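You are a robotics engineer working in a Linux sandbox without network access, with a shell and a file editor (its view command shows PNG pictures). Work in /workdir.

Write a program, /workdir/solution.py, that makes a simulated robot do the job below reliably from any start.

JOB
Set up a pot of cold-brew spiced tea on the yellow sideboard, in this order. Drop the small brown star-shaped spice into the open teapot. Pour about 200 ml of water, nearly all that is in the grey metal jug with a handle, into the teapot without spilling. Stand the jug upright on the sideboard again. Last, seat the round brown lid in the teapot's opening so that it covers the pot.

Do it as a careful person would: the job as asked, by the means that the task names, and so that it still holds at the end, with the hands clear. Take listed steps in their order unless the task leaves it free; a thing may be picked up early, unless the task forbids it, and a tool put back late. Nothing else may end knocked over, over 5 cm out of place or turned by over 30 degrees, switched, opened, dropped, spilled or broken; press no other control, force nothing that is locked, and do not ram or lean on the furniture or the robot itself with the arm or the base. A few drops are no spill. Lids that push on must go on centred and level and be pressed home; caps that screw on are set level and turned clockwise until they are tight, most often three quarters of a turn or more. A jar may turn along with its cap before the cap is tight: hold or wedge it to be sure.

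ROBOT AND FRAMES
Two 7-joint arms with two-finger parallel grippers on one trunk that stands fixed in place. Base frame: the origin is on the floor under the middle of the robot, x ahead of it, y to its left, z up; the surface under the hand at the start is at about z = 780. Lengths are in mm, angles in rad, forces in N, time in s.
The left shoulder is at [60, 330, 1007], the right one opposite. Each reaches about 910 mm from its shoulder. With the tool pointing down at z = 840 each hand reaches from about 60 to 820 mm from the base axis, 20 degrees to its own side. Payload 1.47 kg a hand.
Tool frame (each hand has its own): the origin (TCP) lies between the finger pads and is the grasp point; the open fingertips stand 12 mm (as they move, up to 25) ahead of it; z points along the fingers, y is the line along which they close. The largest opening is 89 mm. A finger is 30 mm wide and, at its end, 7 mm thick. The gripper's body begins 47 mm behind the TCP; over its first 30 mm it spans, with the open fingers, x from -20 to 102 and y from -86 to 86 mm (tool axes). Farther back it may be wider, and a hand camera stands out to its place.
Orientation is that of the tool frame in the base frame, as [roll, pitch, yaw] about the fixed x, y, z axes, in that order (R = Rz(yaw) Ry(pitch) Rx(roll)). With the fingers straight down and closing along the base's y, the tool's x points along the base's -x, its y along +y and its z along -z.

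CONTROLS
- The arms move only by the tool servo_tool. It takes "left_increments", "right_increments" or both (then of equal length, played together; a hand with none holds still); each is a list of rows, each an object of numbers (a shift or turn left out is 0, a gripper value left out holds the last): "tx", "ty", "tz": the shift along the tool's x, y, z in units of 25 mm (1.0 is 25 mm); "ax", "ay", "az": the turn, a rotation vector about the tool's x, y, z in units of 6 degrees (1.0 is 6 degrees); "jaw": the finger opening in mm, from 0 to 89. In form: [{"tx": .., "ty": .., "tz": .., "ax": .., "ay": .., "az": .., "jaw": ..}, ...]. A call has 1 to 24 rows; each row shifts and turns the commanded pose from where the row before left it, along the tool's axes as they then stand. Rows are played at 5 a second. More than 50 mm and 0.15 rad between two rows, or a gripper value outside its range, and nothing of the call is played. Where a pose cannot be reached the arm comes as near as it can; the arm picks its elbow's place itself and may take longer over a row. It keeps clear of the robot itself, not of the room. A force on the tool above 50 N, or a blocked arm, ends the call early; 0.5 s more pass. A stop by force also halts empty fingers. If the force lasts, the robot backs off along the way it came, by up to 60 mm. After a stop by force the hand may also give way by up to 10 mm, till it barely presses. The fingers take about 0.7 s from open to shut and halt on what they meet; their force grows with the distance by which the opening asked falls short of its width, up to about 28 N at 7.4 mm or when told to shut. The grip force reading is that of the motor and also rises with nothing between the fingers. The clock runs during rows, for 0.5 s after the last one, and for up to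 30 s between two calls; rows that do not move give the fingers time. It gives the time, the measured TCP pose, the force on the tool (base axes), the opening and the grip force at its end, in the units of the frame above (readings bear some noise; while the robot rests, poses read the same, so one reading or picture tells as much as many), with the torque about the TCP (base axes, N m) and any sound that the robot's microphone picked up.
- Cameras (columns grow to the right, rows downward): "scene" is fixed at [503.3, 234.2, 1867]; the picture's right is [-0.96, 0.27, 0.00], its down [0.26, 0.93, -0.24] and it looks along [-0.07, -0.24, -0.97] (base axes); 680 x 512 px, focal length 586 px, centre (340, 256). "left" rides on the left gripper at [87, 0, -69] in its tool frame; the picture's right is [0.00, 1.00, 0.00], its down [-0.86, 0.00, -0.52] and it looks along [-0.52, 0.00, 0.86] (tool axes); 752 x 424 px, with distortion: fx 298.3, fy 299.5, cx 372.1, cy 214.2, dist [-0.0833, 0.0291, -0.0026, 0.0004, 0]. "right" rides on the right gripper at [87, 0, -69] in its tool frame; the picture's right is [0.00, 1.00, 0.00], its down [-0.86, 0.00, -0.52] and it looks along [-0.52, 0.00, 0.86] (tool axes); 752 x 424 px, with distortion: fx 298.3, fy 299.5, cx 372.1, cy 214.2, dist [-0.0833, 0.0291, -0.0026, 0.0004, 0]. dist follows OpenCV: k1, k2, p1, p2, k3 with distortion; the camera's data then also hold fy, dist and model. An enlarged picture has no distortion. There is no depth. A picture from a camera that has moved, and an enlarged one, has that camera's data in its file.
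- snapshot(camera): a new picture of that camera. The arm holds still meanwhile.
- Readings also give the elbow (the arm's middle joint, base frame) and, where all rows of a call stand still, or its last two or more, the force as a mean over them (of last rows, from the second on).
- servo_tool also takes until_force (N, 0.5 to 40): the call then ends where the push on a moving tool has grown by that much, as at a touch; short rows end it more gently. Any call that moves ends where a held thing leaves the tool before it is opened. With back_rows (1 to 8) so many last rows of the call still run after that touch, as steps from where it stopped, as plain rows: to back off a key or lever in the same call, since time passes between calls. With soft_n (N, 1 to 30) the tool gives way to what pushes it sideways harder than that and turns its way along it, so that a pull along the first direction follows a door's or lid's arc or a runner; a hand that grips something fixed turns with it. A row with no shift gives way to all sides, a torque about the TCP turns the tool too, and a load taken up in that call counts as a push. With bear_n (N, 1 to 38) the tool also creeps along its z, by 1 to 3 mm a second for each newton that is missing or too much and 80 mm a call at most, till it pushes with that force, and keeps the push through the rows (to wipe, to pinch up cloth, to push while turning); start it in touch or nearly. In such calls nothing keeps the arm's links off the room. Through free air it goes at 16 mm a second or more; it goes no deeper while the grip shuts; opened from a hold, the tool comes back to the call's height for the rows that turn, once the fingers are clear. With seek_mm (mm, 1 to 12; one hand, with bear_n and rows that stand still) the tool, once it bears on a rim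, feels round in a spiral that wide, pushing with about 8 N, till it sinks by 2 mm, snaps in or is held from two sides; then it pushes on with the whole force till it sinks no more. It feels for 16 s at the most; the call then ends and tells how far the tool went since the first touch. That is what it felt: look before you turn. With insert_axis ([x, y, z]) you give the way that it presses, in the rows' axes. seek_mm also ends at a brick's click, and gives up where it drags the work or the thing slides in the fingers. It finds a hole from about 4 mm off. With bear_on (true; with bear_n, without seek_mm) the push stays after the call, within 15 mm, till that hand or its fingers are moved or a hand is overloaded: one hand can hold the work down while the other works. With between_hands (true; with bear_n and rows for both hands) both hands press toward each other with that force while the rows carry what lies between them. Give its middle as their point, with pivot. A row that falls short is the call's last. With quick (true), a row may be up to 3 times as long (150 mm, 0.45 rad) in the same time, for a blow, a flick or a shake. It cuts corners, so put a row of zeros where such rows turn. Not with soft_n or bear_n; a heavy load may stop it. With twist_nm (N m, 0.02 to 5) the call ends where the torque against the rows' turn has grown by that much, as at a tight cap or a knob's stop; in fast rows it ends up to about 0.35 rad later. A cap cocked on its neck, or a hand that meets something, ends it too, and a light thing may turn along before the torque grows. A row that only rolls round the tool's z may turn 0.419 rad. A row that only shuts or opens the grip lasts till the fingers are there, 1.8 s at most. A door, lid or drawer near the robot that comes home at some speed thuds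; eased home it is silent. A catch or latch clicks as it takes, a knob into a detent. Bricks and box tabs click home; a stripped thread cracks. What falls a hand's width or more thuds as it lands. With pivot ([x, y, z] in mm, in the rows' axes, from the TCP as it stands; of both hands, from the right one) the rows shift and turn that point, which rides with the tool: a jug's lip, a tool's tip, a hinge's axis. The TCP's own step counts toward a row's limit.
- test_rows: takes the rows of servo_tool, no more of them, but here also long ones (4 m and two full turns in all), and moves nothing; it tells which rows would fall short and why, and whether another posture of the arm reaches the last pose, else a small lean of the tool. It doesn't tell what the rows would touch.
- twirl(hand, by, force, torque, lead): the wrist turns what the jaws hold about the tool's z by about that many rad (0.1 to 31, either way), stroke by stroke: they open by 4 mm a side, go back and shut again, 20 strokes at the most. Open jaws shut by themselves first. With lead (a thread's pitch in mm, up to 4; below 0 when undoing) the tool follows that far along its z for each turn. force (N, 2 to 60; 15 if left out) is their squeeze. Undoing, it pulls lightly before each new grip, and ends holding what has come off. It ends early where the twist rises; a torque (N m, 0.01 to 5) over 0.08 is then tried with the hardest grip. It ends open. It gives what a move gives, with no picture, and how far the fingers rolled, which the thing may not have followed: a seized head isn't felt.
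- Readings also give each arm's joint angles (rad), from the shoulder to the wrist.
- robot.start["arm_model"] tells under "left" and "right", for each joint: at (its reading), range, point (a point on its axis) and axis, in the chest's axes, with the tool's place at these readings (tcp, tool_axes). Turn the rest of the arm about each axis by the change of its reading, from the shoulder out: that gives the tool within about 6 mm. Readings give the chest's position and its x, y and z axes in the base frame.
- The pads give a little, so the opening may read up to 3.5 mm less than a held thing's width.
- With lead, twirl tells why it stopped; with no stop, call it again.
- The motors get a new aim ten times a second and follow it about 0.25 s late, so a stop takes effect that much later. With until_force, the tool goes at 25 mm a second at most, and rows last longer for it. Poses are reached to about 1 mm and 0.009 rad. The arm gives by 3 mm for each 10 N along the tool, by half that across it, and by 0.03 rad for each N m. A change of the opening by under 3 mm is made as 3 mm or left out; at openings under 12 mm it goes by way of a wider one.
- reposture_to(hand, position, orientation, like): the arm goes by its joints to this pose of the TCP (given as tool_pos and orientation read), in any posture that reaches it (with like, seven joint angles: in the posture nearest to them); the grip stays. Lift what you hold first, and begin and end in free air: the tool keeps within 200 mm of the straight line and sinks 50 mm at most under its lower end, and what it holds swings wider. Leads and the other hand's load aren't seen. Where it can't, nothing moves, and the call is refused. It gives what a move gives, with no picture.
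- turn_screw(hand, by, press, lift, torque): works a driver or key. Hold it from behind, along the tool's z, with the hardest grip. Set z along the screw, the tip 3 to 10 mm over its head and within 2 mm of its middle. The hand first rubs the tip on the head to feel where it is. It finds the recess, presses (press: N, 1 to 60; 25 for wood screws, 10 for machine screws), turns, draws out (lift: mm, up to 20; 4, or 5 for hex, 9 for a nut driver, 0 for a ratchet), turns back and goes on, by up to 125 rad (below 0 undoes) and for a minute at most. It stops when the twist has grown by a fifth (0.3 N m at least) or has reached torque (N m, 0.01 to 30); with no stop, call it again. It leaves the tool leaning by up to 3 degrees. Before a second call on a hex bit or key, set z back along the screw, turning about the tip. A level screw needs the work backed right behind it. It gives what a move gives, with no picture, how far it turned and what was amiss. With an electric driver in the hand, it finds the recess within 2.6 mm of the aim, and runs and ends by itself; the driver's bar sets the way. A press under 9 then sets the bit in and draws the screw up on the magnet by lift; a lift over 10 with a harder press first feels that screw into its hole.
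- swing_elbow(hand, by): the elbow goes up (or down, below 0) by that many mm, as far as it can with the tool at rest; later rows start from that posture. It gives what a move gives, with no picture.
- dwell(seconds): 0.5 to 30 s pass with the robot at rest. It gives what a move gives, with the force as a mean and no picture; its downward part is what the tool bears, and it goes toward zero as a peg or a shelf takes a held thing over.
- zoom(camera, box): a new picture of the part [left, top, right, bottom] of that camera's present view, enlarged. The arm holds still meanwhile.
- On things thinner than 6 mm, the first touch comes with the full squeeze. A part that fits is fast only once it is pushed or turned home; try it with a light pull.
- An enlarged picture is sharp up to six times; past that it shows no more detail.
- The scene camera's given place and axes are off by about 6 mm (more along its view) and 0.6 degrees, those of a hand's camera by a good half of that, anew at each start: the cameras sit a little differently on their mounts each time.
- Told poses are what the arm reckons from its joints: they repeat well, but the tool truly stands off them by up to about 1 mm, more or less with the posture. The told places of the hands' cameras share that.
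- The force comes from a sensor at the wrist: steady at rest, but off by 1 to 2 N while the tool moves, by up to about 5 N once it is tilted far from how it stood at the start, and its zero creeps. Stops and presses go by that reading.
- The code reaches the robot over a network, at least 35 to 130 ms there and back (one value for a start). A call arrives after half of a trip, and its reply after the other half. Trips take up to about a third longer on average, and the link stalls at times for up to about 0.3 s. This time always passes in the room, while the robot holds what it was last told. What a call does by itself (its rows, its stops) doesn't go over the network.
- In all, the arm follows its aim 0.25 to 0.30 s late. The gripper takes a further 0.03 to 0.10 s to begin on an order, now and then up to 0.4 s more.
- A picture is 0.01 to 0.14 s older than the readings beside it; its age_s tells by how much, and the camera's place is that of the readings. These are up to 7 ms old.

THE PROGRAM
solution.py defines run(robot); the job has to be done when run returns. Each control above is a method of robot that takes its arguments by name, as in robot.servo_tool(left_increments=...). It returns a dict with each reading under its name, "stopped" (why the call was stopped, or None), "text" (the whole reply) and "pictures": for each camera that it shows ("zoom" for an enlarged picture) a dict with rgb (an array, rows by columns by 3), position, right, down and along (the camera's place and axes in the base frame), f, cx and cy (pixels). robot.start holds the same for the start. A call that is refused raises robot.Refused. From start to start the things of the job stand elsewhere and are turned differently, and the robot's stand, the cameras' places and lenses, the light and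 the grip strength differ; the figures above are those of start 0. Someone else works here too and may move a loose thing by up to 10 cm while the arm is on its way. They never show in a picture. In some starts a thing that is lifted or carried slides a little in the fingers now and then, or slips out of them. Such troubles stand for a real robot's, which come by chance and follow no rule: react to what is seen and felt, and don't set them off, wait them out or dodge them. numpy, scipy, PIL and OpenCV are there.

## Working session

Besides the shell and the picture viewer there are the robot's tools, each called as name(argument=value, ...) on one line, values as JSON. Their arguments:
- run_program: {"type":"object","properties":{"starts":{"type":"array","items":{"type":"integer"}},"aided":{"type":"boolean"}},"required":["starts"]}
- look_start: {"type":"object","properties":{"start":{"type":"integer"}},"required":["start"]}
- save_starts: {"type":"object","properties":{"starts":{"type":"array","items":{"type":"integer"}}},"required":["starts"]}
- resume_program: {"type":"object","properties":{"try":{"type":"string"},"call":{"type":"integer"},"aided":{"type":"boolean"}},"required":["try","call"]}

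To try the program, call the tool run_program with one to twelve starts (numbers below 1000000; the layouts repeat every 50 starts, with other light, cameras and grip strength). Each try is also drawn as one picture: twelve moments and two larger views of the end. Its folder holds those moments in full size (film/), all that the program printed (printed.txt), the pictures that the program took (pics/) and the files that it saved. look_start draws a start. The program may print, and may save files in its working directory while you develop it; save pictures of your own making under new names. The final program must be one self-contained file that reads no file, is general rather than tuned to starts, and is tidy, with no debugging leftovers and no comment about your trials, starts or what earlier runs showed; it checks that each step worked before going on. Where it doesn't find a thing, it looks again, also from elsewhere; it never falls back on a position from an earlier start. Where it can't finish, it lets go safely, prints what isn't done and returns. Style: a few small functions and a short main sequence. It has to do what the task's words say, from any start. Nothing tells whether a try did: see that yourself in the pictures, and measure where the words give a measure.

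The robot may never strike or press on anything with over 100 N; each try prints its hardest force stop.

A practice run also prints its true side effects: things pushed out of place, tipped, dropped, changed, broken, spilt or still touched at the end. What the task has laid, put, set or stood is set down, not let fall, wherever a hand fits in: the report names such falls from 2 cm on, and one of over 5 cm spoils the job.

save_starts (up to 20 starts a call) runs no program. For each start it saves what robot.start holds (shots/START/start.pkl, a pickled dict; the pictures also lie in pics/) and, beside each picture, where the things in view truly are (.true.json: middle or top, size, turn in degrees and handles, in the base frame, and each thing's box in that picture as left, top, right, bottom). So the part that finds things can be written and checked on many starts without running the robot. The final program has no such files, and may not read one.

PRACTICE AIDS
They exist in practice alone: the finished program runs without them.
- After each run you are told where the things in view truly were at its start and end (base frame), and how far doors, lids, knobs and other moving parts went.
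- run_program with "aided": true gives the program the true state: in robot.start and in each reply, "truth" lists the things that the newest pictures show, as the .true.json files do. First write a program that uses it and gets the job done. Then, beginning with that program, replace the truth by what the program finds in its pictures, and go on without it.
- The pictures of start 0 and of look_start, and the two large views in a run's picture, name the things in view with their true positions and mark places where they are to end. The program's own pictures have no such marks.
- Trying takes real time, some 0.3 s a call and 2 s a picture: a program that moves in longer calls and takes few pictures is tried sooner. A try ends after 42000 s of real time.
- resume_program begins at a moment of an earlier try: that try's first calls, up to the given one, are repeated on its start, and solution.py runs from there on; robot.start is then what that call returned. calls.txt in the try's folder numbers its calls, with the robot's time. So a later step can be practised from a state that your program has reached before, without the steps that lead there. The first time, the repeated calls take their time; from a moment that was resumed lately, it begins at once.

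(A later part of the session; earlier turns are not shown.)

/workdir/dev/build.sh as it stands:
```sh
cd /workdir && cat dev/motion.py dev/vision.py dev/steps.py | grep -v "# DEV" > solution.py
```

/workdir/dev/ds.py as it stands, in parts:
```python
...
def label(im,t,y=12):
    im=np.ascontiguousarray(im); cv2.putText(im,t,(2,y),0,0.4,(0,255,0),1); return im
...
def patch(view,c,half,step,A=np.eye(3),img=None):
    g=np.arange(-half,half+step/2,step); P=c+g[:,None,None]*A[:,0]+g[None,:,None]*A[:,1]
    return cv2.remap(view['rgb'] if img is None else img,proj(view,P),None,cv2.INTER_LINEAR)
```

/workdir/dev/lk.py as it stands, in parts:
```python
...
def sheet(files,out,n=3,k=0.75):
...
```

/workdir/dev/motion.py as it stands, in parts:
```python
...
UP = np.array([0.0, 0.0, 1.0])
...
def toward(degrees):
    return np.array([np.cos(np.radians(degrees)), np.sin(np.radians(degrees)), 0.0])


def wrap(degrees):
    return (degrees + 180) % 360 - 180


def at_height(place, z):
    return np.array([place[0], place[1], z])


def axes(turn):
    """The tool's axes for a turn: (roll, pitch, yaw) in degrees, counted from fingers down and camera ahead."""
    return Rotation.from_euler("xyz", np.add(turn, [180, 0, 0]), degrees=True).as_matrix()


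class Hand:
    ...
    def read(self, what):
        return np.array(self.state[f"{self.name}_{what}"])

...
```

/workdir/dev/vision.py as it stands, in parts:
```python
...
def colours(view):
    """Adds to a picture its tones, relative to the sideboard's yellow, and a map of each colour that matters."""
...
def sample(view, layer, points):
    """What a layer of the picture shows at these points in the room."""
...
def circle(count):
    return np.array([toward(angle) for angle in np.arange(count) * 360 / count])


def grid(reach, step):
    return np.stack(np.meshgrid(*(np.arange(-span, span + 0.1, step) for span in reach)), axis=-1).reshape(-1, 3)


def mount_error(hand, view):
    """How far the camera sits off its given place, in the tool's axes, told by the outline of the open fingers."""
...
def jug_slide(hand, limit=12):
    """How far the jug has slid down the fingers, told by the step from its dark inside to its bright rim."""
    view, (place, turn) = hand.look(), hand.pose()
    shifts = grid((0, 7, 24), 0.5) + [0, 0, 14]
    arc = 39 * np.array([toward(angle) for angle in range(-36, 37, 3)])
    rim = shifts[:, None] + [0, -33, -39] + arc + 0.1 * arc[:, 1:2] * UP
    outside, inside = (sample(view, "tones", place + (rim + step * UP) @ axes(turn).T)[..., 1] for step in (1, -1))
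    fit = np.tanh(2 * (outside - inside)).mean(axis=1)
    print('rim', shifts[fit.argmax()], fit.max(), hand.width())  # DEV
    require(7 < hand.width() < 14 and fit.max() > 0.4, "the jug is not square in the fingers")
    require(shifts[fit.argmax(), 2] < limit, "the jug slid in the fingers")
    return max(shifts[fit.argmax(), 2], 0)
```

```bash
cd /workdir && cat > dev/un.py <<'E'
"""pictures of unaided runs, with pose and mount error"""
import sys,json; sys.path.insert(0,'/workdir/dev')
from ds import *
exec(open('/workdir/dev/motion.py').read()+open('/workdir/dev/vision.py').read())
_d=pickle.load(open('/workdir/runs/051_start118/look00.pkl','rb')); _A=axes(_d['pose'][1]); _v=_d['view']
CAM=np.array([_v['right'],_v['down'],_v['along']])@_A; OFF=(_v['position']-_d['pose'][0])@_A
def load(f):
    v={k:(np.array(x) if isinstance(x,list) else x) for k,x in json.load(open(f)).items()}; v['rgb']=np.array(Image.open(f[:-4]+'png').convert('RGB')); v['file']=f
    A=np.array([v['right'],v['down'],v['along']]).T@CAM
    v['pose']=v['position']-A@OFF, wrap(Rotation.from_matrix(A).as_euler('xyz',degrees=True)-[180,0,0]); return v
def mount(r,h):
    v=load(f'{r}/pics/000_{h}.json'); return mount_error(SimpleNamespace(pose=lambda:v['pose'],width=lambda:88.7),colours(v))
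E
cat > /tmp/t.py <<'E'
exec(open('/workdir/dev/un.py').read())
print(CAM,OFF)
for r in sorted(glob.glob('/workdir/runs/05[23]_*')):
    v=load(f'{r}/pics/000_right.json'); print(r[-3:],mount(r,'left'),mount(r,'right'),v['f'],v['cy'],v['pose'][0].round(1))
E
python3 /tmp/t.py
```

```text
[[ 0.    1.    0.  ]
 [-0.86  0.   -0.52]
 [-0.52  0.    0.86]] [ 87.02  -0.87 -69.49]
150 [ 3.   -1.   -0.75] [ 3.75 -2.   -3.5 ] 298.3 214.2 [ 375.2 -114.1 1211.3]
151 [ 1.25 -0.5  -6.5 ] [-5.   -0.5  -1.25] 298.3 214.2 [ 387.1  -64.8 1182.5]
152 [ 4.25  0.25 -4.5 ] [-2.25  0.5   0.  ] 298.3 214.2 [ 374.8 -114.5 1202.3]
153 [ 1.   -3.    0.75] [ 7.25  3.25 -8.  ] 298.3 214.2 [ 390.5  -43.4 1203. ]
154 [-2.75  1.25  2.5 ] [-2.5  -1.75  0.25] 298.3 214.2 [ 374.2 -115.9 1144.9]
155 [ 0.75  3.5  -7.25] [-2.25 -0.5  -4.5 ] 298.3 214.2 [ 370.3 -129.1 1201.1]
156 [  6.5    0.25 -10.25] [ 5.75  1.   -4.5 ] 298.3 214.2 [ 341.7 -192.5 1166.6]
157 [ 3.5  -0.5  -4.25] [3. 0. 1.] 298.3 214.2 [ 387.1  -58.8 1169.4]
158 [0.  1.  2.5] [  7.5    0.25 -10.25] 298.3 214.2 [ 369.2 -132.8 1213.3]
159 [-0.75 -1.    2.  ] [1.   0.25 3.25] 298.3 214.2 [ 360.1 -154.1 1198.2]
160 [ 2.25  1.75 -4.25] [ 2.75 -2.   -2.75] 298.3 214.2 [ 353.5 -169.1 1187.1]
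161 [ 1.5  0.  -4.5] [ 7.25 -0.25 -6.75] 298.3 214.2 [ 380.1  -99.1 1204.7]
162 [0.5  0.25 7.25] [  5.5    0.25 -11.5 ] 298.3 214.2 [ 378.5 -102.7 1145.6]
163 [ 5.    2.75 -2.25] [ 2.25 -1.5  -1.  ] 298.3 214.2 [ 382.1  -85.9 1148. ]
164 [ 5.25 -3.5  -5.5 ] [ 4.   -1.75 -5.5 ] 298.3 214.2 [ 318.6  -41.4 1178.8]
165 [ 1.5   0.25 -2.75] [-0.5  -2.5   0.75] 298.3 214.2 [ 359.5 -155.7 1175.7]
166 [-0.25 -1.    1.75] [-2.   -1.    0.25] 298.3 214.2 [ 376.6 -108.8 1134.3]
167 [ 2.  -0.5  1. ] [ 2.75 -1.5  -0.5 ] 298.3 214.2 [ 376.8 -108.2 1175.6]
168 [ 3.5  -0.5  -8.75] [ 1.25 -4.5  -0.5 ] 298.3 214.2 [ 385.2  -75.6 1195.9]
169 [ 0.5   0.25 -6.25] [ 5.75 -0.5  -0.5 ] 298.3 214.2 [ 379.3  -99.8 1222.5]
170 [ 4.75 -0.75 -6.  ] [ 3.75 -2.5   1.5 ] 298.3 214.2 [ 366.9 -138.2 1140.2]
171 [ 4.5  -1.75 -7.  ] [-3.75  3.25  0.5 ] 298.3 214.2 [ 318.1  -45.5 1137.5]
172 [0.25 0.25 1.  ] [1.   1.   2.25] 298.3 214.2 [ 318.9  -38.8 1211.9]
173 [ 3.5  1.5 -1. ] [-0.5  -1.   -2.75] 298.3 214.2 [ 372.1 -126.1 1219.4]
```

```bash
cd /workdir && sed -i "s/; OFF=.*/; OFF=np.array([87,0,-69.]); CAM=np.array([[0,1,0],[-.857,0,-.515],[-.515,0,.857]])/" dev/un.py && cat > dev/ev15.py <<'E'
exec(open('/workdir/dev/un.py').read())
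def fits(view,place,turn,shifts,neutral):
    arc = 39 * np.array([toward(angle) for angle in range(-36, 37, 3)])
    rim = shifts[:, None] + [0, -33, -39] + arc + 0.1 * arc[:, 1:2] * UP
    outside, inside = (sample(view, "tones", place + (rim + step * UP) @ axes(turn).T)[..., 1] for step in (1, -1))
    f=np.tanh(2 * (outside - inside))
    fit = (np.where(inside==0,neutral,f) if neutral else f).mean(axis=1)
    return shifts[fit.argmax()][1:],round(float(fit.max()),2),round((inside[fit.argmax()]==0).mean(),2)
for p in sys.argv[1].split():
  for r in sorted(glob.glob('/workdir/'+p)):
    e=mount(r,'right'); on=False; out=[]
    for f in sorted(glob.glob(r+'/pics/*right.json')):
        v=load(f); place,turn=v['pose']
        if abs(place[2]-883)<3 and abs(turn[1])<2: on=True
        elif abs(turn[1])>3 or (abs(place[2]-1000)<4 and abs(turn[0])<3): on=False
        if not on: continue
        view=colours(dict(v,position=v['position']-axes(turn)@e))
        a=fits(view,place,turn,grid((0, 7, 24), 0.5) + [0, 0, 14],0); b=fits(view,place,turn,grid((0, 10, 27), 0.5) + [0, 0, 23],0.45)
        if a[1]<0.8 or abs(a[0]-b[0]).max()>0.6 or a[0][1]>4: print(r[-3:],f[-14:-11],round(turn[0]),e[2],a,b)
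E
python3 dev/ev15.py 'runs/05[1-3]_* runs/04[58]_*' | sed 's/np.float64//g;s/array//g'
```

```text
120 027 0 -1.25 (([ 4., 32.]), 0.17, (0.0)) (([-7.5, -4. ]), 0.28, (0.12))
123 026 0 0.0 (([-4.5, -1.5]), 0.15, (0.0)) (([-10. ,  -3.5]), 0.19, (0.12))
128 027 0 -6.0 (([ 7. , -0.5]), 0.24, (0.0)) (([-6.5, -4. ]), 0.41, (0.36))
128 098 0 -6.0 (([-5.5, 15.5]), 0.85, (0.0)) (([-5.5, 15.5]), 0.85, (0.0))
128 141 -67 -6.0 (([ 4.5, -3.5]), 0.65, (0.2)) (([ 4.5, -3.5]), 0.85, (0.2))
153 093 -1 -7.5 (([ 3.5, -2. ]), 0.73, (0.16)) (([ 4., -2.]), 0.91, (0.16))
153 097 0 -7.5 (([ 3., -2.]), 0.72, (0.16)) (([ 4.5, -2. ]), 0.9, (0.16))
153 099 0 -7.5 (([ 4., -2.]), 0.71, (0.16)) (([ 3.5, -2. ]), 0.89, (0.16))
153 100 0 -7.5 (([ 4., -2.]), 0.71, (0.16)) (([ 4., -2.]), 0.9, (0.16))
155 092 -1 -3.75 (([ 3. , -1.5]), 0.81, (0.12)) (([ 4. , -1.5]), 0.93, (0.12))
155 096 0 -3.75 (([ 4. , -1.5]), 0.78, (0.12)) (([ 4.5, -1.5]), 0.93, (0.12))
155 098 0 -3.75 (([ 4.5, -1.5]), 0.75, (0.12)) (([ 4.5, -1.5]), 0.91, (0.12))
155 099 0 -3.75 (([ 4.5, -1.5]), 0.75, (0.12)) (([ 4.5, -1.5]), 0.91, (0.12))
155 102 -66 -3.75 (([ 6.5, -2. ]), 0.71, (0.16)) (([ 6.5, -2. ]), 0.9, (0.16))
157 026 0 1.5 (([-6., -2.]), 0.14, (0.0)) (([-8.5, -1.5]), 0.18, (0.0))
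158 092 0 -9.5 (([ 2.5, -1.5]), 0.58, (0.28)) (([ 3. , -1.5]), 0.84, (0.28))
158 096 0 -9.5 (([ 2. , -1.5]), 0.58, (0.28)) (([ 3.5, -1.5]), 0.84, (0.28))
158 099 0 -9.5 (([ 2.5, -1.5]), 0.58, (0.28)) (([ 3. , -1.5]), 0.84, (0.28))
158 100 0 -9.5 (([ 2.5, -1.5]), 0.57, (0.28)) (([ 3. , -1.5]), 0.84, (0.28))
158 102 -67 -9.5 (([ 4. , -1.5]), 0.55, (0.28)) (([ 4. , -1.5]), 0.83, (0.28))
161 026 0 -6.25 (([-4.5,  5. ]), 0.18, (0.0)) (([-8.5,  2.5]), 0.34, (0.2))
162 027 0 -10.75 (([-2.5,  6. ]), 0.19, (0.0)) (([-10.,  -4.]), 0.45, (1.0))
162 093 0 -10.75 (([-3. , 17.5]), 0.22, (0.0)) (([ 3. , -0.5]), 0.7, (0.52))
162 126 0 -10.75 (([-5.5, 18. ]), 0.2, (0.0)) (([ 1., -1.]), 0.63, (0.68))
162 158 0 -10.75 (([ 2. , -0.5]), 0.22, (0.52)) (([ 2.5, -0.5]), 0.71, (0.52))
162 189 0 -10.75 (([-7., 19.]), 0.2, (0.0)) (([ 3. , -0.5]), 0.69, (0.52))
162 220 0 -10.75 (([2.5, 0. ]), 0.43, (0.36)) (([2.5, 0. ]), 0.77, (0.36))
162 250 0 -10.75 (([-7. , 18.5]), 0.15, (0.0)) (([-10.,  -4.]), 0.45, (1.0))
167 132 0 0.25 (([-2.5, 13. ]), 0.87, (0.0)) (([-2.5, 13. ]), 0.87, (0.0))
167 167 0 0.25 (([-7.,  7.]), 0.31, (0.0)) (([-9. , 47.5]), 0.67, (0.0))
170 026 0 2.5 (([-2. , -9.5]), 0.26, (0.12)) (([ 7.5, 27.5]), 0.17, (0.0))
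173 026 0 -1.75 (([-6.5,  0. ]), 0.2, (0.0)) (([-8.5, -0.5]), 0.2, (0.0))
110 141 0 4.0 (([  6., -10.]), 0.16, (0.28)) (([ 7., 42.]), 0.19, (0.0))
110 181 0 4.0 (([-5.5, 22.5]), 0.8, (0.0)) (([-8. , 23.5]), 0.81, (0.0))
111 025 0 -1.0 (([-7. , 35.5]), 0.18, (0.0)) (([-8.5, 37.5]), 0.19, (0.0))
112 025 0 -2.25 (([-5.5,  0.5]), 0.19, (0.0)) (([-8.5, -0.5]), 0.23, (0.04))
117 096 0 3.75 (([-4.5, 17.5]), 0.81, (0.0)) (([-4.5, 17.5]), 0.81, (0.0))
```

```bash
cd /workdir && python3 - <<'E'
def rep(f,a,b):
    s=open(f).read(); assert s.count(a)==1,a; open(f,'w').write(s.replace(a,b))
rep('dev/vision.py','shifts = grid((0, 7, 24), 0.5) + [0, 0, 14]','shifts = grid((0, 10, 27), 0.5) + [0, 0, 23]')
rep('dev/vision.py','    fit = np.tanh(2 * (outside - inside)).mean(axis=1)\n','''    hidden = inside == 0  # the rim of a jug that has not slid may lie below the picture's edge
    fit = np.where(hidden, 0.45, np.tanh(2 * (outside - inside))).mean(axis=1)
''')
E
sh dev/build.sh; sed -i 's/<1012/<1022/' dev/check.py
```

```text
(no output)
```

run_program(starts=[162,174,175,176,177,178,179,200,201,202,203,204])

```text
start 162: the program ran to its end; ended at 248 s after 138 calls; force stops 0; side effects: none; picture: runs/054_start162/film.png
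truly, at the start (base frame, mm): star anise middle [339.0, -101.0, 784.0], turned 118.0 degrees; teapot middle [623.0, 34.0, 839.0], turned 14.0 degrees; pewter jug middle [539.0, -193.0, 850.0], turned 8.0 degrees; yellow sideboard top top [555.0, 255.0, 780.0], turned -90.0 degrees; teapot lid middle [337.0, 142.0, 800.0], turned 17.0 degrees; parsley plant middle [500.0, 280.0, 889.0], turned -90.0 degrees; right buffet lamp middle [560.0, -420.0, 1180.0], turned 180.0 degrees
truly, at the end (base frame, mm): teapot middle [623.0, 34.0, 839.0], turned 14.0 degrees; pewter jug middle [536.0, -188.0, 850.0], turned 10.0 degrees; yellow sideboard top top [555.0, 255.0, 780.0], turned -90.0 degrees; teapot lid middle [628.0, 36.0, 909.0], turned 23.0 degrees; parsley plant middle [500.0, 280.0, 889.0], turned -90.0 degrees; fruit bowl middle [480.0, 500.0, 816.0], turned -90.0 degrees; right buffet lamp middle [560.0, -420.0, 1180.0], turned 180.0 degrees; yellow sideboard ring drawer middle [461.0, -282.0, 664.0], slid to 0.0 (shut 0.0, open 323.0)
truly, parts that move: yellow sideboard ring drawer slides from 0 (shut) to 323 (open) mm: 0 at the start, 0 to 0 on the way, 0 at the end

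start 174: the program ran to its end; ended at 224 s after 131 calls; force stops 0; side effects: none; picture: runs/054_start174/film.png
truly, at the start (base frame, mm): star anise middle [378.0, 225.0, 784.0], turned -69.0 degrees; teapot middle [573.0, 26.0, 839.0], turned -125.0 degrees; pewter jug middle [315.0, -63.0, 850.0], turned 146.0 degrees; yellow sideboard top top [505.0, 305.0, 780.0], turned -90.0 degrees; teapot lid middle [312.0, 333.0, 800.0], turned 176.0 degrees; right buffet lamp middle [510.0, -370.0, 1180.0], turned 180.0 degrees; parsley plant middle [450.0, 330.0, 889.0], turned -90.0 degrees
truly, at the end (base frame, mm): teapot middle [573.0, 26.0, 839.0], turned -125.0 degrees; pewter jug middle [321.0, -66.0, 850.0], turned 144.0 degrees; yellow sideboard top top [505.0, 305.0, 780.0], turned -90.0 degrees; teapot lid middle [569.0, 25.0, 909.0], turned -77.0 degrees; parsley plant middle [450.0, 330.0, 889.0], turned -90.0 degrees; right buffet lamp middle [510.0, -370.0, 1180.0], turned 180.0 degrees; fruit bowl middle [430.0, 550.0, 816.0], turned -90.0 degrees; yellow sideboard ring drawer middle [411.0, -232.0, 664.0], slid to 0.0 (shut 0.0, open 323.0)
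truly, parts that move: yellow sideboard ring drawer slides from 0 (shut) to 323 (open) mm: 0 at the start, 0 to 0 on the way, 0 at the end; yellow sideboard linen drawer slides from 0 (shut) to 323 (open) mm: 0 at the start, 0 to 0 on the way, 0 at the end

start 175: the program ran to its end; ended at 214 s after 131 calls; force stops 0; side effects: none; picture: runs/054_start175/film.png
truly, at the start (base frame, mm): star anise middle [263.0, 44.0, 784.0], turned -175.0 degrees; teapot middle [516.0, 10.0, 839.0], turned -161.0 degrees; pewter jug middle [236.0, -265.0, 850.0], turned -100.0 degrees; yellow sideboard top top [455.0, 255.0, 780.0], turned -90.0 degrees; teapot lid middle [238.0, 206.0, 800.0], turned 35.0 degrees; parsley plant middle [400.0, 280.0, 889.0], turned -90.0 degrees; right buffet lamp middle [460.0, -420.0, 1180.0], turned -180.0 degrees
truly, at the end (base frame, mm): teapot middle [516.0, 10.0, 839.0], turned -161.0 degrees; pewter jug middle [232.0, -260.0, 850.0], turned -102.0 degrees; yellow sideboard top top [455.0, 255.0, 780.0], turned -90.0 degrees; teapot lid middle [513.0, 9.0, 909.0], turned 35.0 degrees; parsley plant middle [400.0, 280.0, 889.0], turned -90.0 degrees; right buffet lamp middle [460.0, -420.0, 1180.0], turned -180.0 degrees; fruit bowl middle [380.0, 500.0, 816.0], turned -90.0 degrees
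truly, parts that move: yellow sideboard linen drawer slides from 0 (shut) to 323 (open) mm: 0 at the start, 0 to 0 on the way, 0 at the end

start 176: the program ran to its end; ended at 258 s after 157 calls; force stops 0; side effects: none; picture: runs/054_start176/film.png
truly, at the start (base frame, mm): star anise middle [338.0, -53.0, 784.0], turned 88.0 degrees; teapot middle [641.0, 6.0, 839.0], turned 68.0 degrees; pewter jug middle [302.0, -150.0, 850.0], turned -174.0 degrees; yellow sideboard top top [505.0, 255.0, 780.0], turned -90.0 degrees; teapot lid middle [460.0, 129.0, 800.0], turned 87.0 degrees; right buffet lamp middle [510.0, -420.0, 1180.0], turned 180.0 degrees; parsley plant middle [450.0, 280.0, 889.0], turned -90.0 degrees
truly, at the end (base frame, mm): teapot middle [641.0, 6.0, 839.0], turned 68.0 degrees; pewter jug middle [315.0, -187.0, 850.0], turned -170.0 degrees; teapot lid middle [643.0, 8.0, 909.0], turned -5.0 degrees; parsley plant middle [450.0, 280.0, 889.0], turned -90.0 degrees; right buffet lamp middle [510.0, -420.0, 1180.0], turned 180.0 degrees; fruit bowl middle [430.0, 500.0, 816.0], turned -90.0 degrees; yellow sideboard ring drawer middle [411.0, -282.0, 664.0], slid to 0.0 (shut 0.0, open 323.0)
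truly, parts that move: yellow sideboard ring drawer slides from 0 (shut) to 323 (open) mm: 0 at the start, 0 to 0 on the way, 0 at the end
Trouble: stopped in row 17 (right hand): the held thing left the tool; the commanded pose is now the measured one

start 177: the program ran to its end; ended at 243 s after 133 calls; force stops 0; side effects: none; picture: runs/054_start177/film.png
truly, at the start (base frame, mm): star anise middle [457.0, -44.0, 784.0], turned 80.0 degrees; teapot middle [627.0, -3.0, 839.0], turned 134.0 degrees; pewter jug middle [388.0, 77.0, 850.0], turned -179.0 degrees; yellow sideboard top top [505.0, 355.0, 780.0], turned -90.0 degrees; teapot lid middle [309.0, 214.0, 800.0], turned 122.0 degrees; right buffet lamp middle [510.0, -320.0, 1180.0], turned 180.0 degrees; parsley plant middle [450.0, 380.0, 889.0], turned -90.0 degrees
truly, at the end (base frame, mm): teapot middle [627.0, -3.0, 839.0], turned 134.0 degrees; pewter jug middle [390.0, 73.0, 850.0], turned 179.0 degrees; yellow sideboard top top [505.0, 355.0, 780.0], turned -90.0 degrees; teapot lid middle [624.0, 0.0, 909.0], turned 103.0 degrees; parsley plant middle [450.0, 380.0, 889.0], turned -90.0 degrees; right buffet lamp middle [510.0, -320.0, 1180.0], turned 180.0 degrees; yellow sideboard ring drawer middle [411.0, -182.0, 664.0], slid to 0.0 (shut 0.0, open 323.0); fruit bowl middle [430.0, 600.0, 816.0], turned -90.0 degrees
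truly, parts that move: yellow sideboard ring drawer slides from 0 (shut) to 323 (open) mm: 0 at the start, 0 to 0 on the way, 0 at the end

start 178: the program ran to its end; ended at 222 s after 132 calls; force stops 0; side effects: none; picture: runs/054_start178/film.png
truly, at the start (base frame, mm): star anise middle [303.0, -90.0, 784.0], turned 106.0 degrees; teapot middle [593.0, 107.0, 839.0], turned 79.0 degrees; pewter jug middle [491.0, -107.0, 850.0], turned 168.0 degrees; yellow sideboard top top [505.0, 355.0, 780.0], turned -90.0 degrees; teapot lid middle [320.0, 213.0, 800.0], turned -104.0 degrees; parsley plant middle [450.0, 380.0, 889.0], turned -90.0 degrees; right buffet lamp middle [510.0, -320.0, 1180.0], turned 180.0 degrees
truly, at the end (base frame, mm): teapot middle [594.0, 107.0, 839.0], turned 79.0 degrees; pewter jug middle [497.0, -112.0, 850.0], turned 175.0 degrees; yellow sideboard top top [505.0, 355.0, 780.0], turned -90.0 degrees; teapot lid middle [595.0, 108.0, 909.0], turned -98.0 degrees; parsley plant middle [450.0, 380.0, 889.0], turned -90.0 degrees; right buffet lamp middle [510.0, -320.0, 1180.0], turned 180.0 degrees; yellow sideboard ring drawer middle [411.0, -182.0, 664.0], slid to 0.0 (shut 0.0, open 323.0); fruit bowl middle [430.0, 600.0, 816.0], turned -90.0 degrees
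truly, parts that move: yellow sideboard ring drawer slides from 0 (shut) to 323 (open) mm: 0 at the start, 0 to 0 on the way, 0 at the end

start 179: the program ran to its end; ended at 222 s after 131 calls; force stops 0; side effects: none; picture: runs/054_start179/film.png
truly, at the start (base frame, mm): star anise middle [394.0, 222.0, 784.0], turned -72.0 degrees; teapot middle [559.0, 26.0, 839.0], turned 85.0 degrees; pewter jug middle [341.0, -149.0, 850.0], turned 34.0 degrees; yellow sideboard top top [455.0, 305.0, 780.0], turned -90.0 degrees; teapot lid middle [313.0, 12.0, 800.0], turned 139.0 degrees; parsley plant middle [400.0, 330.0, 889.0], turned -90.0 degrees; right buffet lamp middle [460.0, -370.0, 1180.0], turned 180.0 degrees
truly, at the end (base frame, mm): teapot middle [559.0, 26.0, 839.0], turned 85.0 degrees; pewter jug middle [333.0, -152.0, 850.0], turned 37.0 degrees; yellow sideboard top top [455.0, 305.0, 780.0], turned -90.0 degrees; teapot lid middle [560.0, 31.0, 909.0], turned 160.0 degrees; parsley plant middle [400.0, 330.0, 889.0], turned -90.0 degrees; right buffet lamp middle [460.0, -370.0, 1180.0], turned 180.0 degrees; fruit bowl middle [380.0, 550.0, 816.0], turned -90.0 degrees; yellow sideboard linen drawer middle [362.0, 305.0, 664.0], slid to 0.0 (shut 0.0, open 323.0)
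truly, parts that move: yellow sideboard linen drawer slides from 0 (shut) to 323 (open) mm: 0 at the start, 0 to 0 on the way, 0 at the end; yellow sideboard ring drawer slides from 0 (shut) to 323 (open) mm: 0 at the start, 0 to 0 on the way, 0 at the end

start 200: the program ran to its end; ended at 314 s after 185 calls; force stops 0; side effects: none; picture: runs/054_start200/film.png
truly, at the start (base frame, mm): star anise middle [292.0, -200.0, 784.0], turned 127.0 degrees; teapot middle [615.0, 21.0, 839.0], turned -36.0 degrees; pewter jug middle [346.0, -83.0, 850.0], turned -85.0 degrees; yellow sideboard top top [505.0, 305.0, 780.0], turned -90.0 degrees; teapot lid middle [385.0, 136.0, 800.0], turned -70.0 degrees; right buffet lamp middle [510.0, -370.0, 1180.0], turned 180.0 degrees; parsley plant middle [450.0, 330.0, 889.0], turned -90.0 degrees
truly, at the end (base frame, mm): teapot middle [615.0, 21.0, 839.0], turned -36.0 degrees; pewter jug middle [339.0, -80.0, 850.0], turned -87.0 degrees; yellow sideboard top top [505.0, 305.0, 780.0], turned -90.0 degrees; teapot lid middle [617.0, 20.0, 909.0], turned -46.0 degrees; parsley plant middle [450.0, 330.0, 889.0], turned -90.0 degrees; right buffet lamp middle [510.0, -370.0, 1180.0], turned 180.0 degrees; fruit bowl middle [430.0, 550.0, 816.0], turned -90.0 degrees; yellow sideboard ring drawer middle [411.0, -232.0, 664.0], slid to 0.0 (shut 0.0, open 323.0)
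truly, parts that move: yellow sideboard ring drawer slides from 0 (shut) to 323 (open) mm: 0 at the start, 0 to 0 on the way, 0 at the end
Trouble: the lid is not square in the fingers
Trouble: stopped in row 9 (left hand): the held thing left the tool; the commanded pose is now the measured one

start 201: the program ran to its end; ended at 231 s after 131 calls; force stops 0; side effects: none; picture: runs/054_start201/film.png
truly, at the start (base frame, mm): star anise middle [373.0, 99.0, 784.0], turned -48.0 degrees; teapot middle [664.0, 71.0, 839.0], turned -48.0 degrees; pewter jug middle [396.0, -115.0, 850.0], turned 174.0 degrees; yellow sideboard top top [555.0, 355.0, 780.0], turned -90.0 degrees; teapot lid middle [336.0, 225.0, 800.0], turned -151.0 degrees; parsley plant middle [500.0, 380.0, 889.0], turned -90.0 degrees
truly, at the end (base frame, mm): teapot middle [664.0, 71.0, 839.0], turned -48.0 degrees; pewter jug middle [399.0, -112.0, 850.0], turned 170.0 degrees; yellow sideboard top top [555.0, 355.0, 780.0], turned -90.0 degrees; teapot lid middle [666.0, 68.0, 909.0], turned -154.0 degrees; parsley plant middle [500.0, 380.0, 889.0], turned -90.0 degrees; right buffet lamp middle [560.0, -320.0, 1180.0], turned 180.0 degrees; yellow sideboard ring drawer middle [461.0, -182.0, 664.0], slid to 0.0 (shut 0.0, open 323.0)
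truly, parts that move: yellow sideboard ring drawer slides from 0 (shut) to 323 (open) mm: 0 at the start, 0 to 0 on the way, 0 at the end

start 202: the program ran to its end; ended at 228 s after 130 calls; force stops 0; side effects: none; picture: runs/054_start202/film.png
truly, at the start (base frame, mm): star anise middle [517.0, -95.0, 784.0], turned -179.0 degrees; teapot middle [593.0, 95.0, 839.0], turned -153.0 degrees; pewter jug middle [356.0, -159.0, 850.0], turned 177.0 degrees; yellow sideboard top top [505.0, 305.0, 780.0], turned -90.0 degrees; teapot lid middle [289.0, 238.0, 800.0], turned 153.0 degrees; right buffet lamp middle [510.0, -370.0, 1180.0], turned -180.0 degrees; parsley plant middle [450.0, 330.0, 889.0], turned -90.0 degrees
truly, at the end (base frame, mm): teapot middle [593.0, 95.0, 839.0], turned -153.0 degrees; pewter jug middle [356.0, -157.0, 850.0], turned 175.0 degrees; yellow sideboard top top [505.0, 305.0, 780.0], turned -90.0 degrees; teapot lid middle [590.0, 91.0, 909.0], turned 152.0 degrees; parsley plant middle [450.0, 330.0, 889.0], turned -90.0 degrees; right buffet lamp middle [510.0, -370.0, 1180.0], turned -180.0 degrees; fruit bowl middle [430.0, 550.0, 816.0], turned -90.0 degrees; yellow sideboard ring drawer middle [411.0, -232.0, 664.0], slid to 0.0 (shut 0.0, open 323.0)
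truly, parts that move: yellow sideboard ring drawer slides from 0 (shut) to 323 (open) mm: 0 at the start, 0 to 0 on the way, 0 at the end

start 203: the program ran to its end; ended at 231 s after 131 calls; force stops 0; side effects: none; picture: runs/054_start203/film.png
truly, at the start (base frame, mm): star anise middle [355.0, -88.0, 784.0], turned 170.0 degrees; teapot middle [506.0, 70.0, 839.0], turned 0.0 degrees; pewter jug middle [495.0, -74.0, 850.0], turned 7.0 degrees; yellow sideboard top top [505.0, 355.0, 780.0], turned -90.0 degrees; teapot lid middle [425.0, 242.0, 800.0], turned 7.0 degrees; parsley plant middle [450.0, 380.0, 889.0], turned -90.0 degrees
truly, at the end (base frame, mm): teapot middle [507.0, 70.0, 839.0], turned 0.0 degrees; pewter jug middle [490.0, -69.0, 850.0], turned 8.0 degrees; yellow sideboard top top [505.0, 355.0, 780.0], turned -90.0 degrees; teapot lid middle [512.0, 69.0, 909.0], turned 107.0 degrees; parsley plant middle [450.0, 380.0, 889.0], turned -90.0 degrees; right buffet lamp middle [510.0, -320.0, 1180.0], turned -180.0 degrees; yellow sideboard ring drawer middle [411.0, -182.0, 664.0], slid to 0.0 (shut 0.0, open 323.0); fruit bowl middle [430.0, 600.0, 816.0], turned -90.0 degrees
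truly, parts that move: yellow sideboard ring drawer slides from 0 (shut) to 323 (open) mm: 0 at the start, 0 to 0 on the way, 0 at the end

start 204: the program ran to its end; ended at 225 s after 131 calls; force stops 0; side effects: none; picture: runs/054_start204/film.png
truly, at the start (base frame, mm): star anise middle [312.0, 20.0, 784.0], turned -61.0 degrees; teapot middle [506.0, -30.0, 839.0], turned 0.0 degrees; pewter jug middle [434.0, -176.0, 850.0], turned 12.0 degrees; yellow sideboard top top [505.0, 255.0, 780.0], turned -90.0 degrees; teapot lid middle [538.0, 103.0, 800.0], turned 79.0 degrees; parsley plant middle [450.0, 280.0, 889.0], turned -90.0 degrees; right buffet lamp middle [510.0, -420.0, 1180.0], turned -180.0 degrees
truly, at the end (base frame, mm): teapot middle [506.0, -30.0, 839.0], turned 0.0 degrees; pewter jug middle [430.0, -171.0, 850.0], turned 13.0 degrees; yellow sideboard top top [505.0, 255.0, 780.0], turned -90.0 degrees; teapot lid middle [512.0, -31.0, 909.0], turned -39.0 degrees; parsley plant middle [450.0, 280.0, 889.0], turned -90.0 degrees; right buffet lamp middle [510.0, -420.0, 1180.0], turned -180.0 degrees; fruit bowl middle [430.0, 500.0, 816.0], turned -90.0 degrees; yellow sideboard ring drawer middle [411.0, -282.0, 664.0], slid to 0.0 (shut 0.0, open 323.0)
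truly, parts that move: yellow sideboard ring drawer slides from 0 (shut) to 323 (open) mm: 0 at the start, 0 to 0 on the way, 0 at the end; yellow sideboard linen drawer slides from 0 (shut) to 323 (open) mm: 0 at the start, 0 to 0 on the way, 0 at the end
```

```bash
cd /workdir && python3 dev/check.py 'runs/054_*' && cp /tmp/a.png /tmp/b.png && python3 dev/check.py 'runs/053_start16[3-9] runs/053_start17*'
```

```text
(no output)
```

View /tmp/b.png

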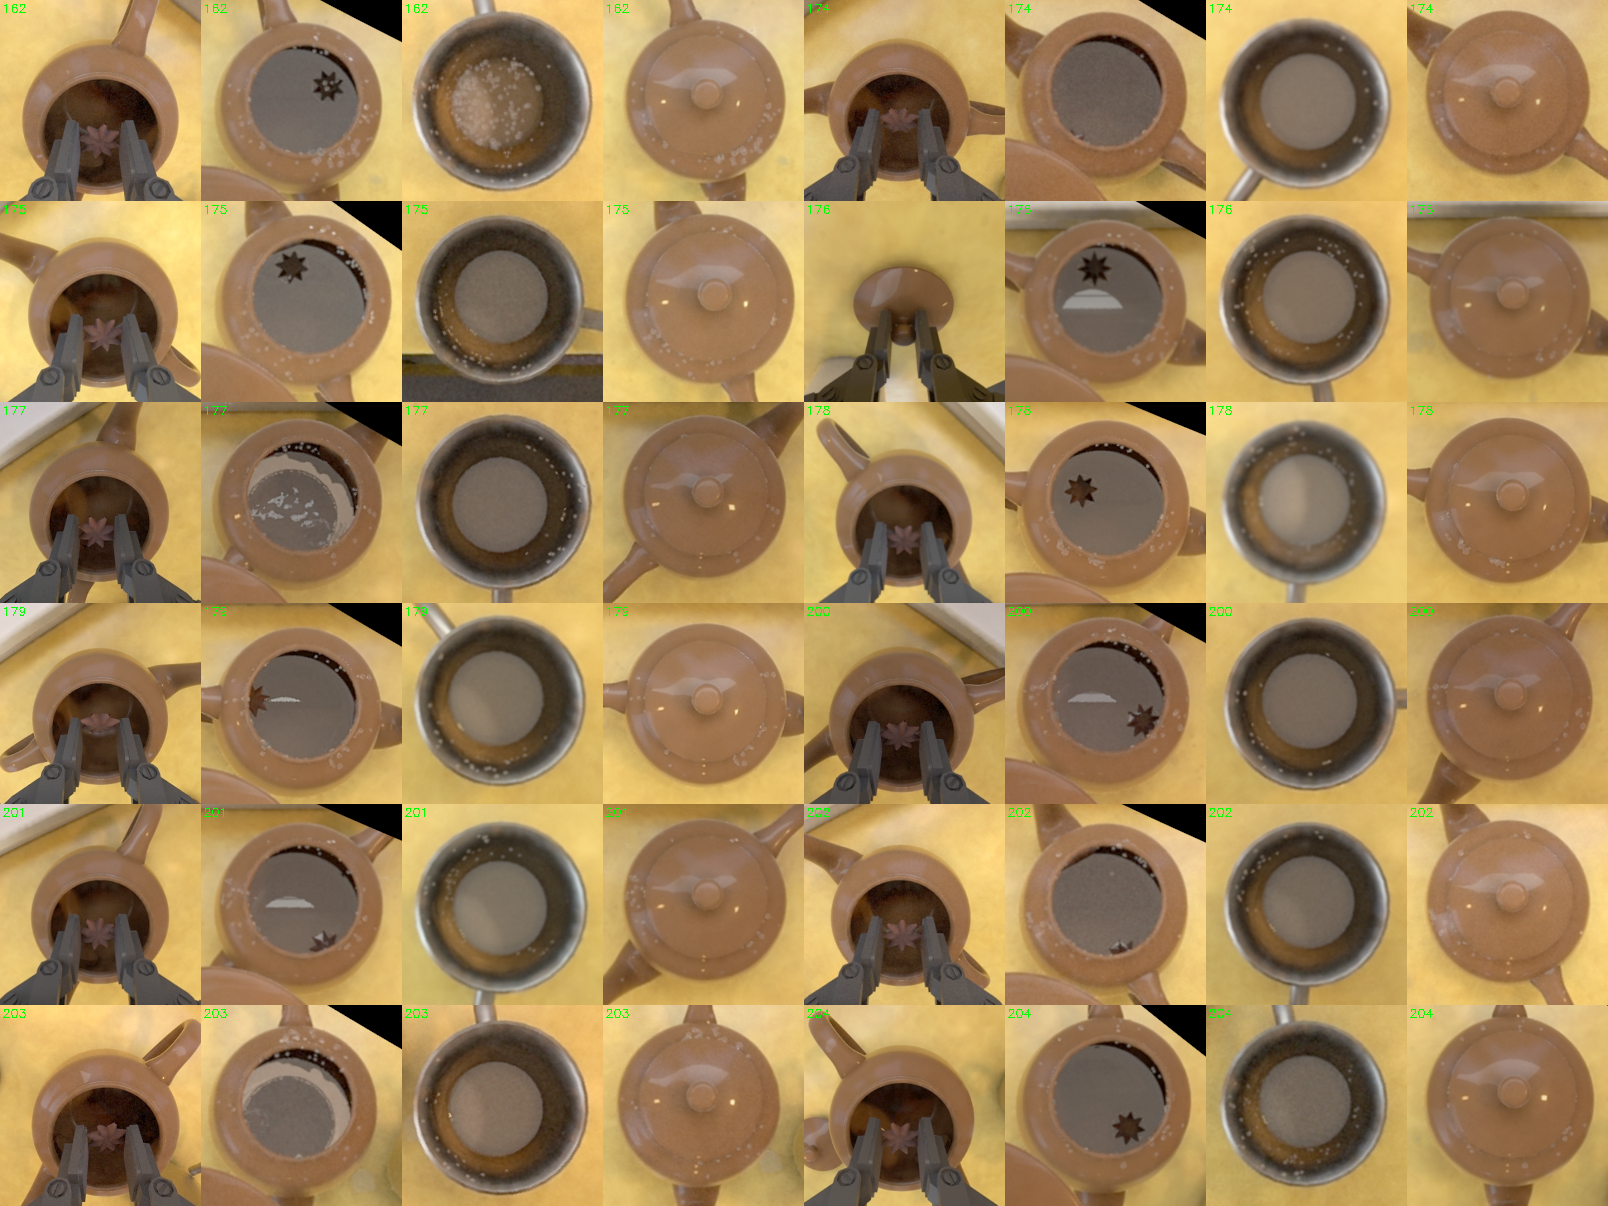

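```bash
cd /workdir && cat > /tmp/t.py <<'E'
exec(open('/workdir/dev/un.py').read())
def bright(im): return (255*(im/255.)**0.6).astype(np.uint8)
ims=[]
for r,c in (('054_start177',[624,0,893]),('054_start203',[510,70,893]),('048_start113',[524,68,893])):
    V=[load(f) for f in sorted(glob.glob(f'/workdir/runs/{r}/pics/*.json')) if 'true' not in f and '000_' not in f]
    for v in [V[0],V[1]]+V[-8:-6]+V[-2:]:
        ims.append(label(bright(patch(v,np.array(c,float),100,.75,np.diag([-1,-1,1]))),r+' '+v['file'][-14:-5]))
sheet(ims,'/tmp/b.png',6)
E
python3 /tmp/t.py; grep -h "star\|POURED" runs/048_start113/printed.txt
```

```text
   [survey] 3 star 4 lid 5 teapot 2/1d jug 2/1d plant 11 lamp 6
star left [   0.     0.  -105.9]
   [held] star [-0.4  0.1 19.5] tilt 20 turn [  0.1 -20.1] w 29.6 t 59.4
   [held] star [-0.6  0.1 19.9] tilt 20 turn [  0.1 -20. ] w 29.6 t 64.2
   [truth] star [523.  68. 899.] -> [499.  87. 793.] yaw 156.0 -76.0 tilt 174 t 73.5
POURED 2.1099999999999994 slid 0.0
   [truth] star [499.  87. 793.] -> [500.  87. 814.] yaw -76.0 -77.0 tilt 179 t 235.0
```

View /tmp/b.png

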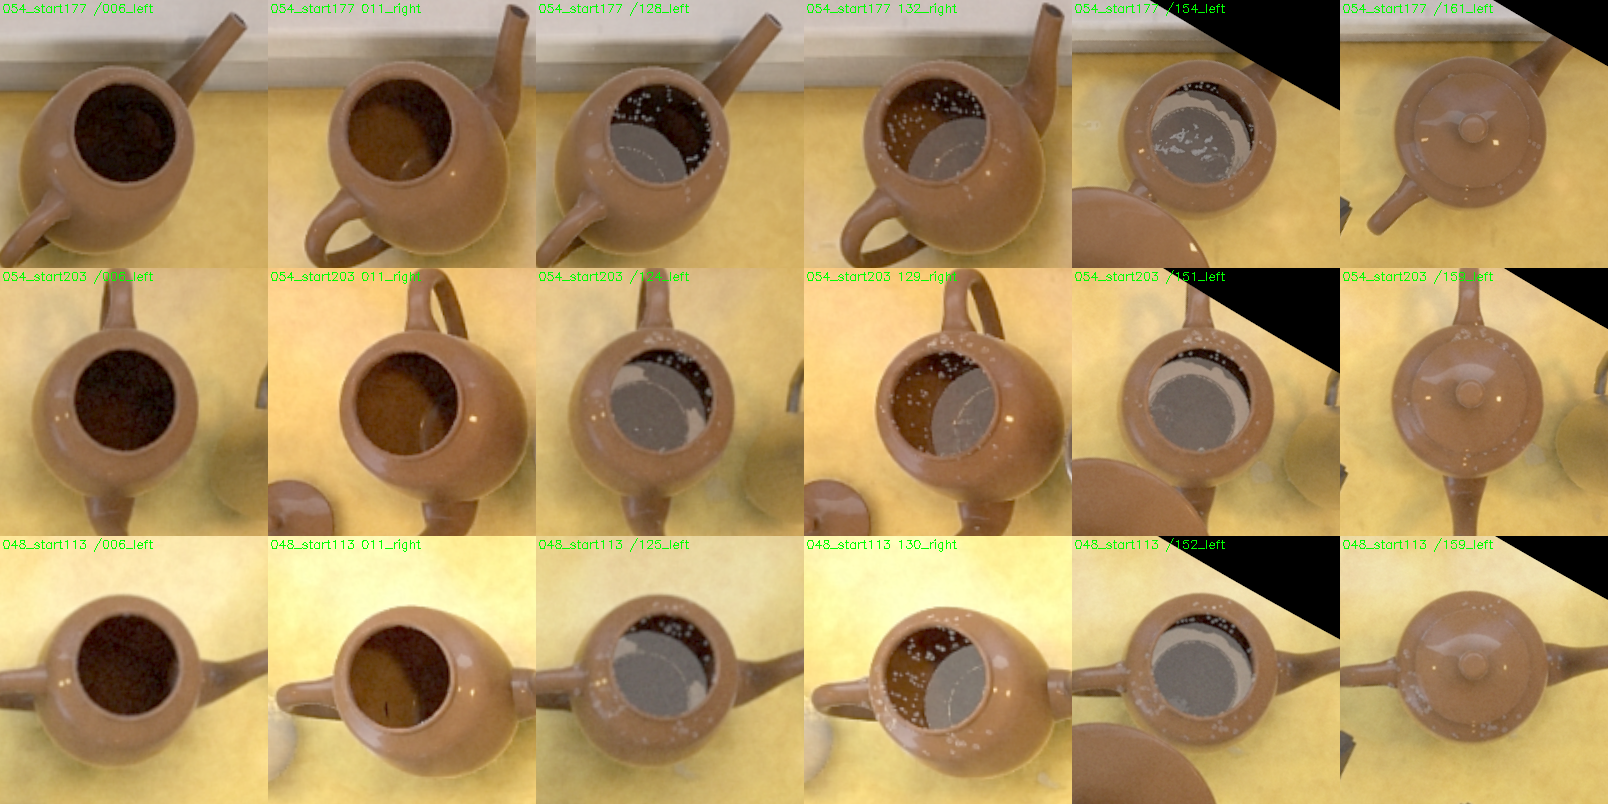

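```bash
cd /workdir && cat > dev/wet.py <<'E'
exec(open('/workdir/dev/un.py').read())
ims=[]
for p in sys.argv[1].split():
  for r in sorted(glob.glob('/workdir/'+p)):
    V=[load(f) for f in sorted(glob.glob(f'{r}/pics/*.json')) if 'true' not in f and '000_' not in f]
    place,turn=V[-1]['pose']; pot=place+axes(turn)@[20,0,160]; c=at_height(pot,780)+[-60,-20,0]
    out=None
    for y in (150,-150):
        S=[v for v in V if np.linalg.norm(v['pose'][0]-[370,y,1170])<8]
        a,b=(np.log(cv2.GaussianBlur(patch(v,c,199.5,1,np.diag([-1,-1,1])).astype(np.float32),(0,0),1.2)+8) for v in (S[0],S[-1]))
        d=b-a; d-=np.median(d,axis=(0,1)); im=np.clip(128+500*d,0,255).astype(np.uint8)
        cv2.circle(im,(180,140),62,(255,0,0),1)
        ims.append(label(cv2.resize(im,(266,266),interpolation=cv2.INTER_AREA),r[-3:]))
sheet(ims,'/tmp/b.png',6)
E
python3 dev/wet.py 'runs/054_*'
```

```text
(no output)
```

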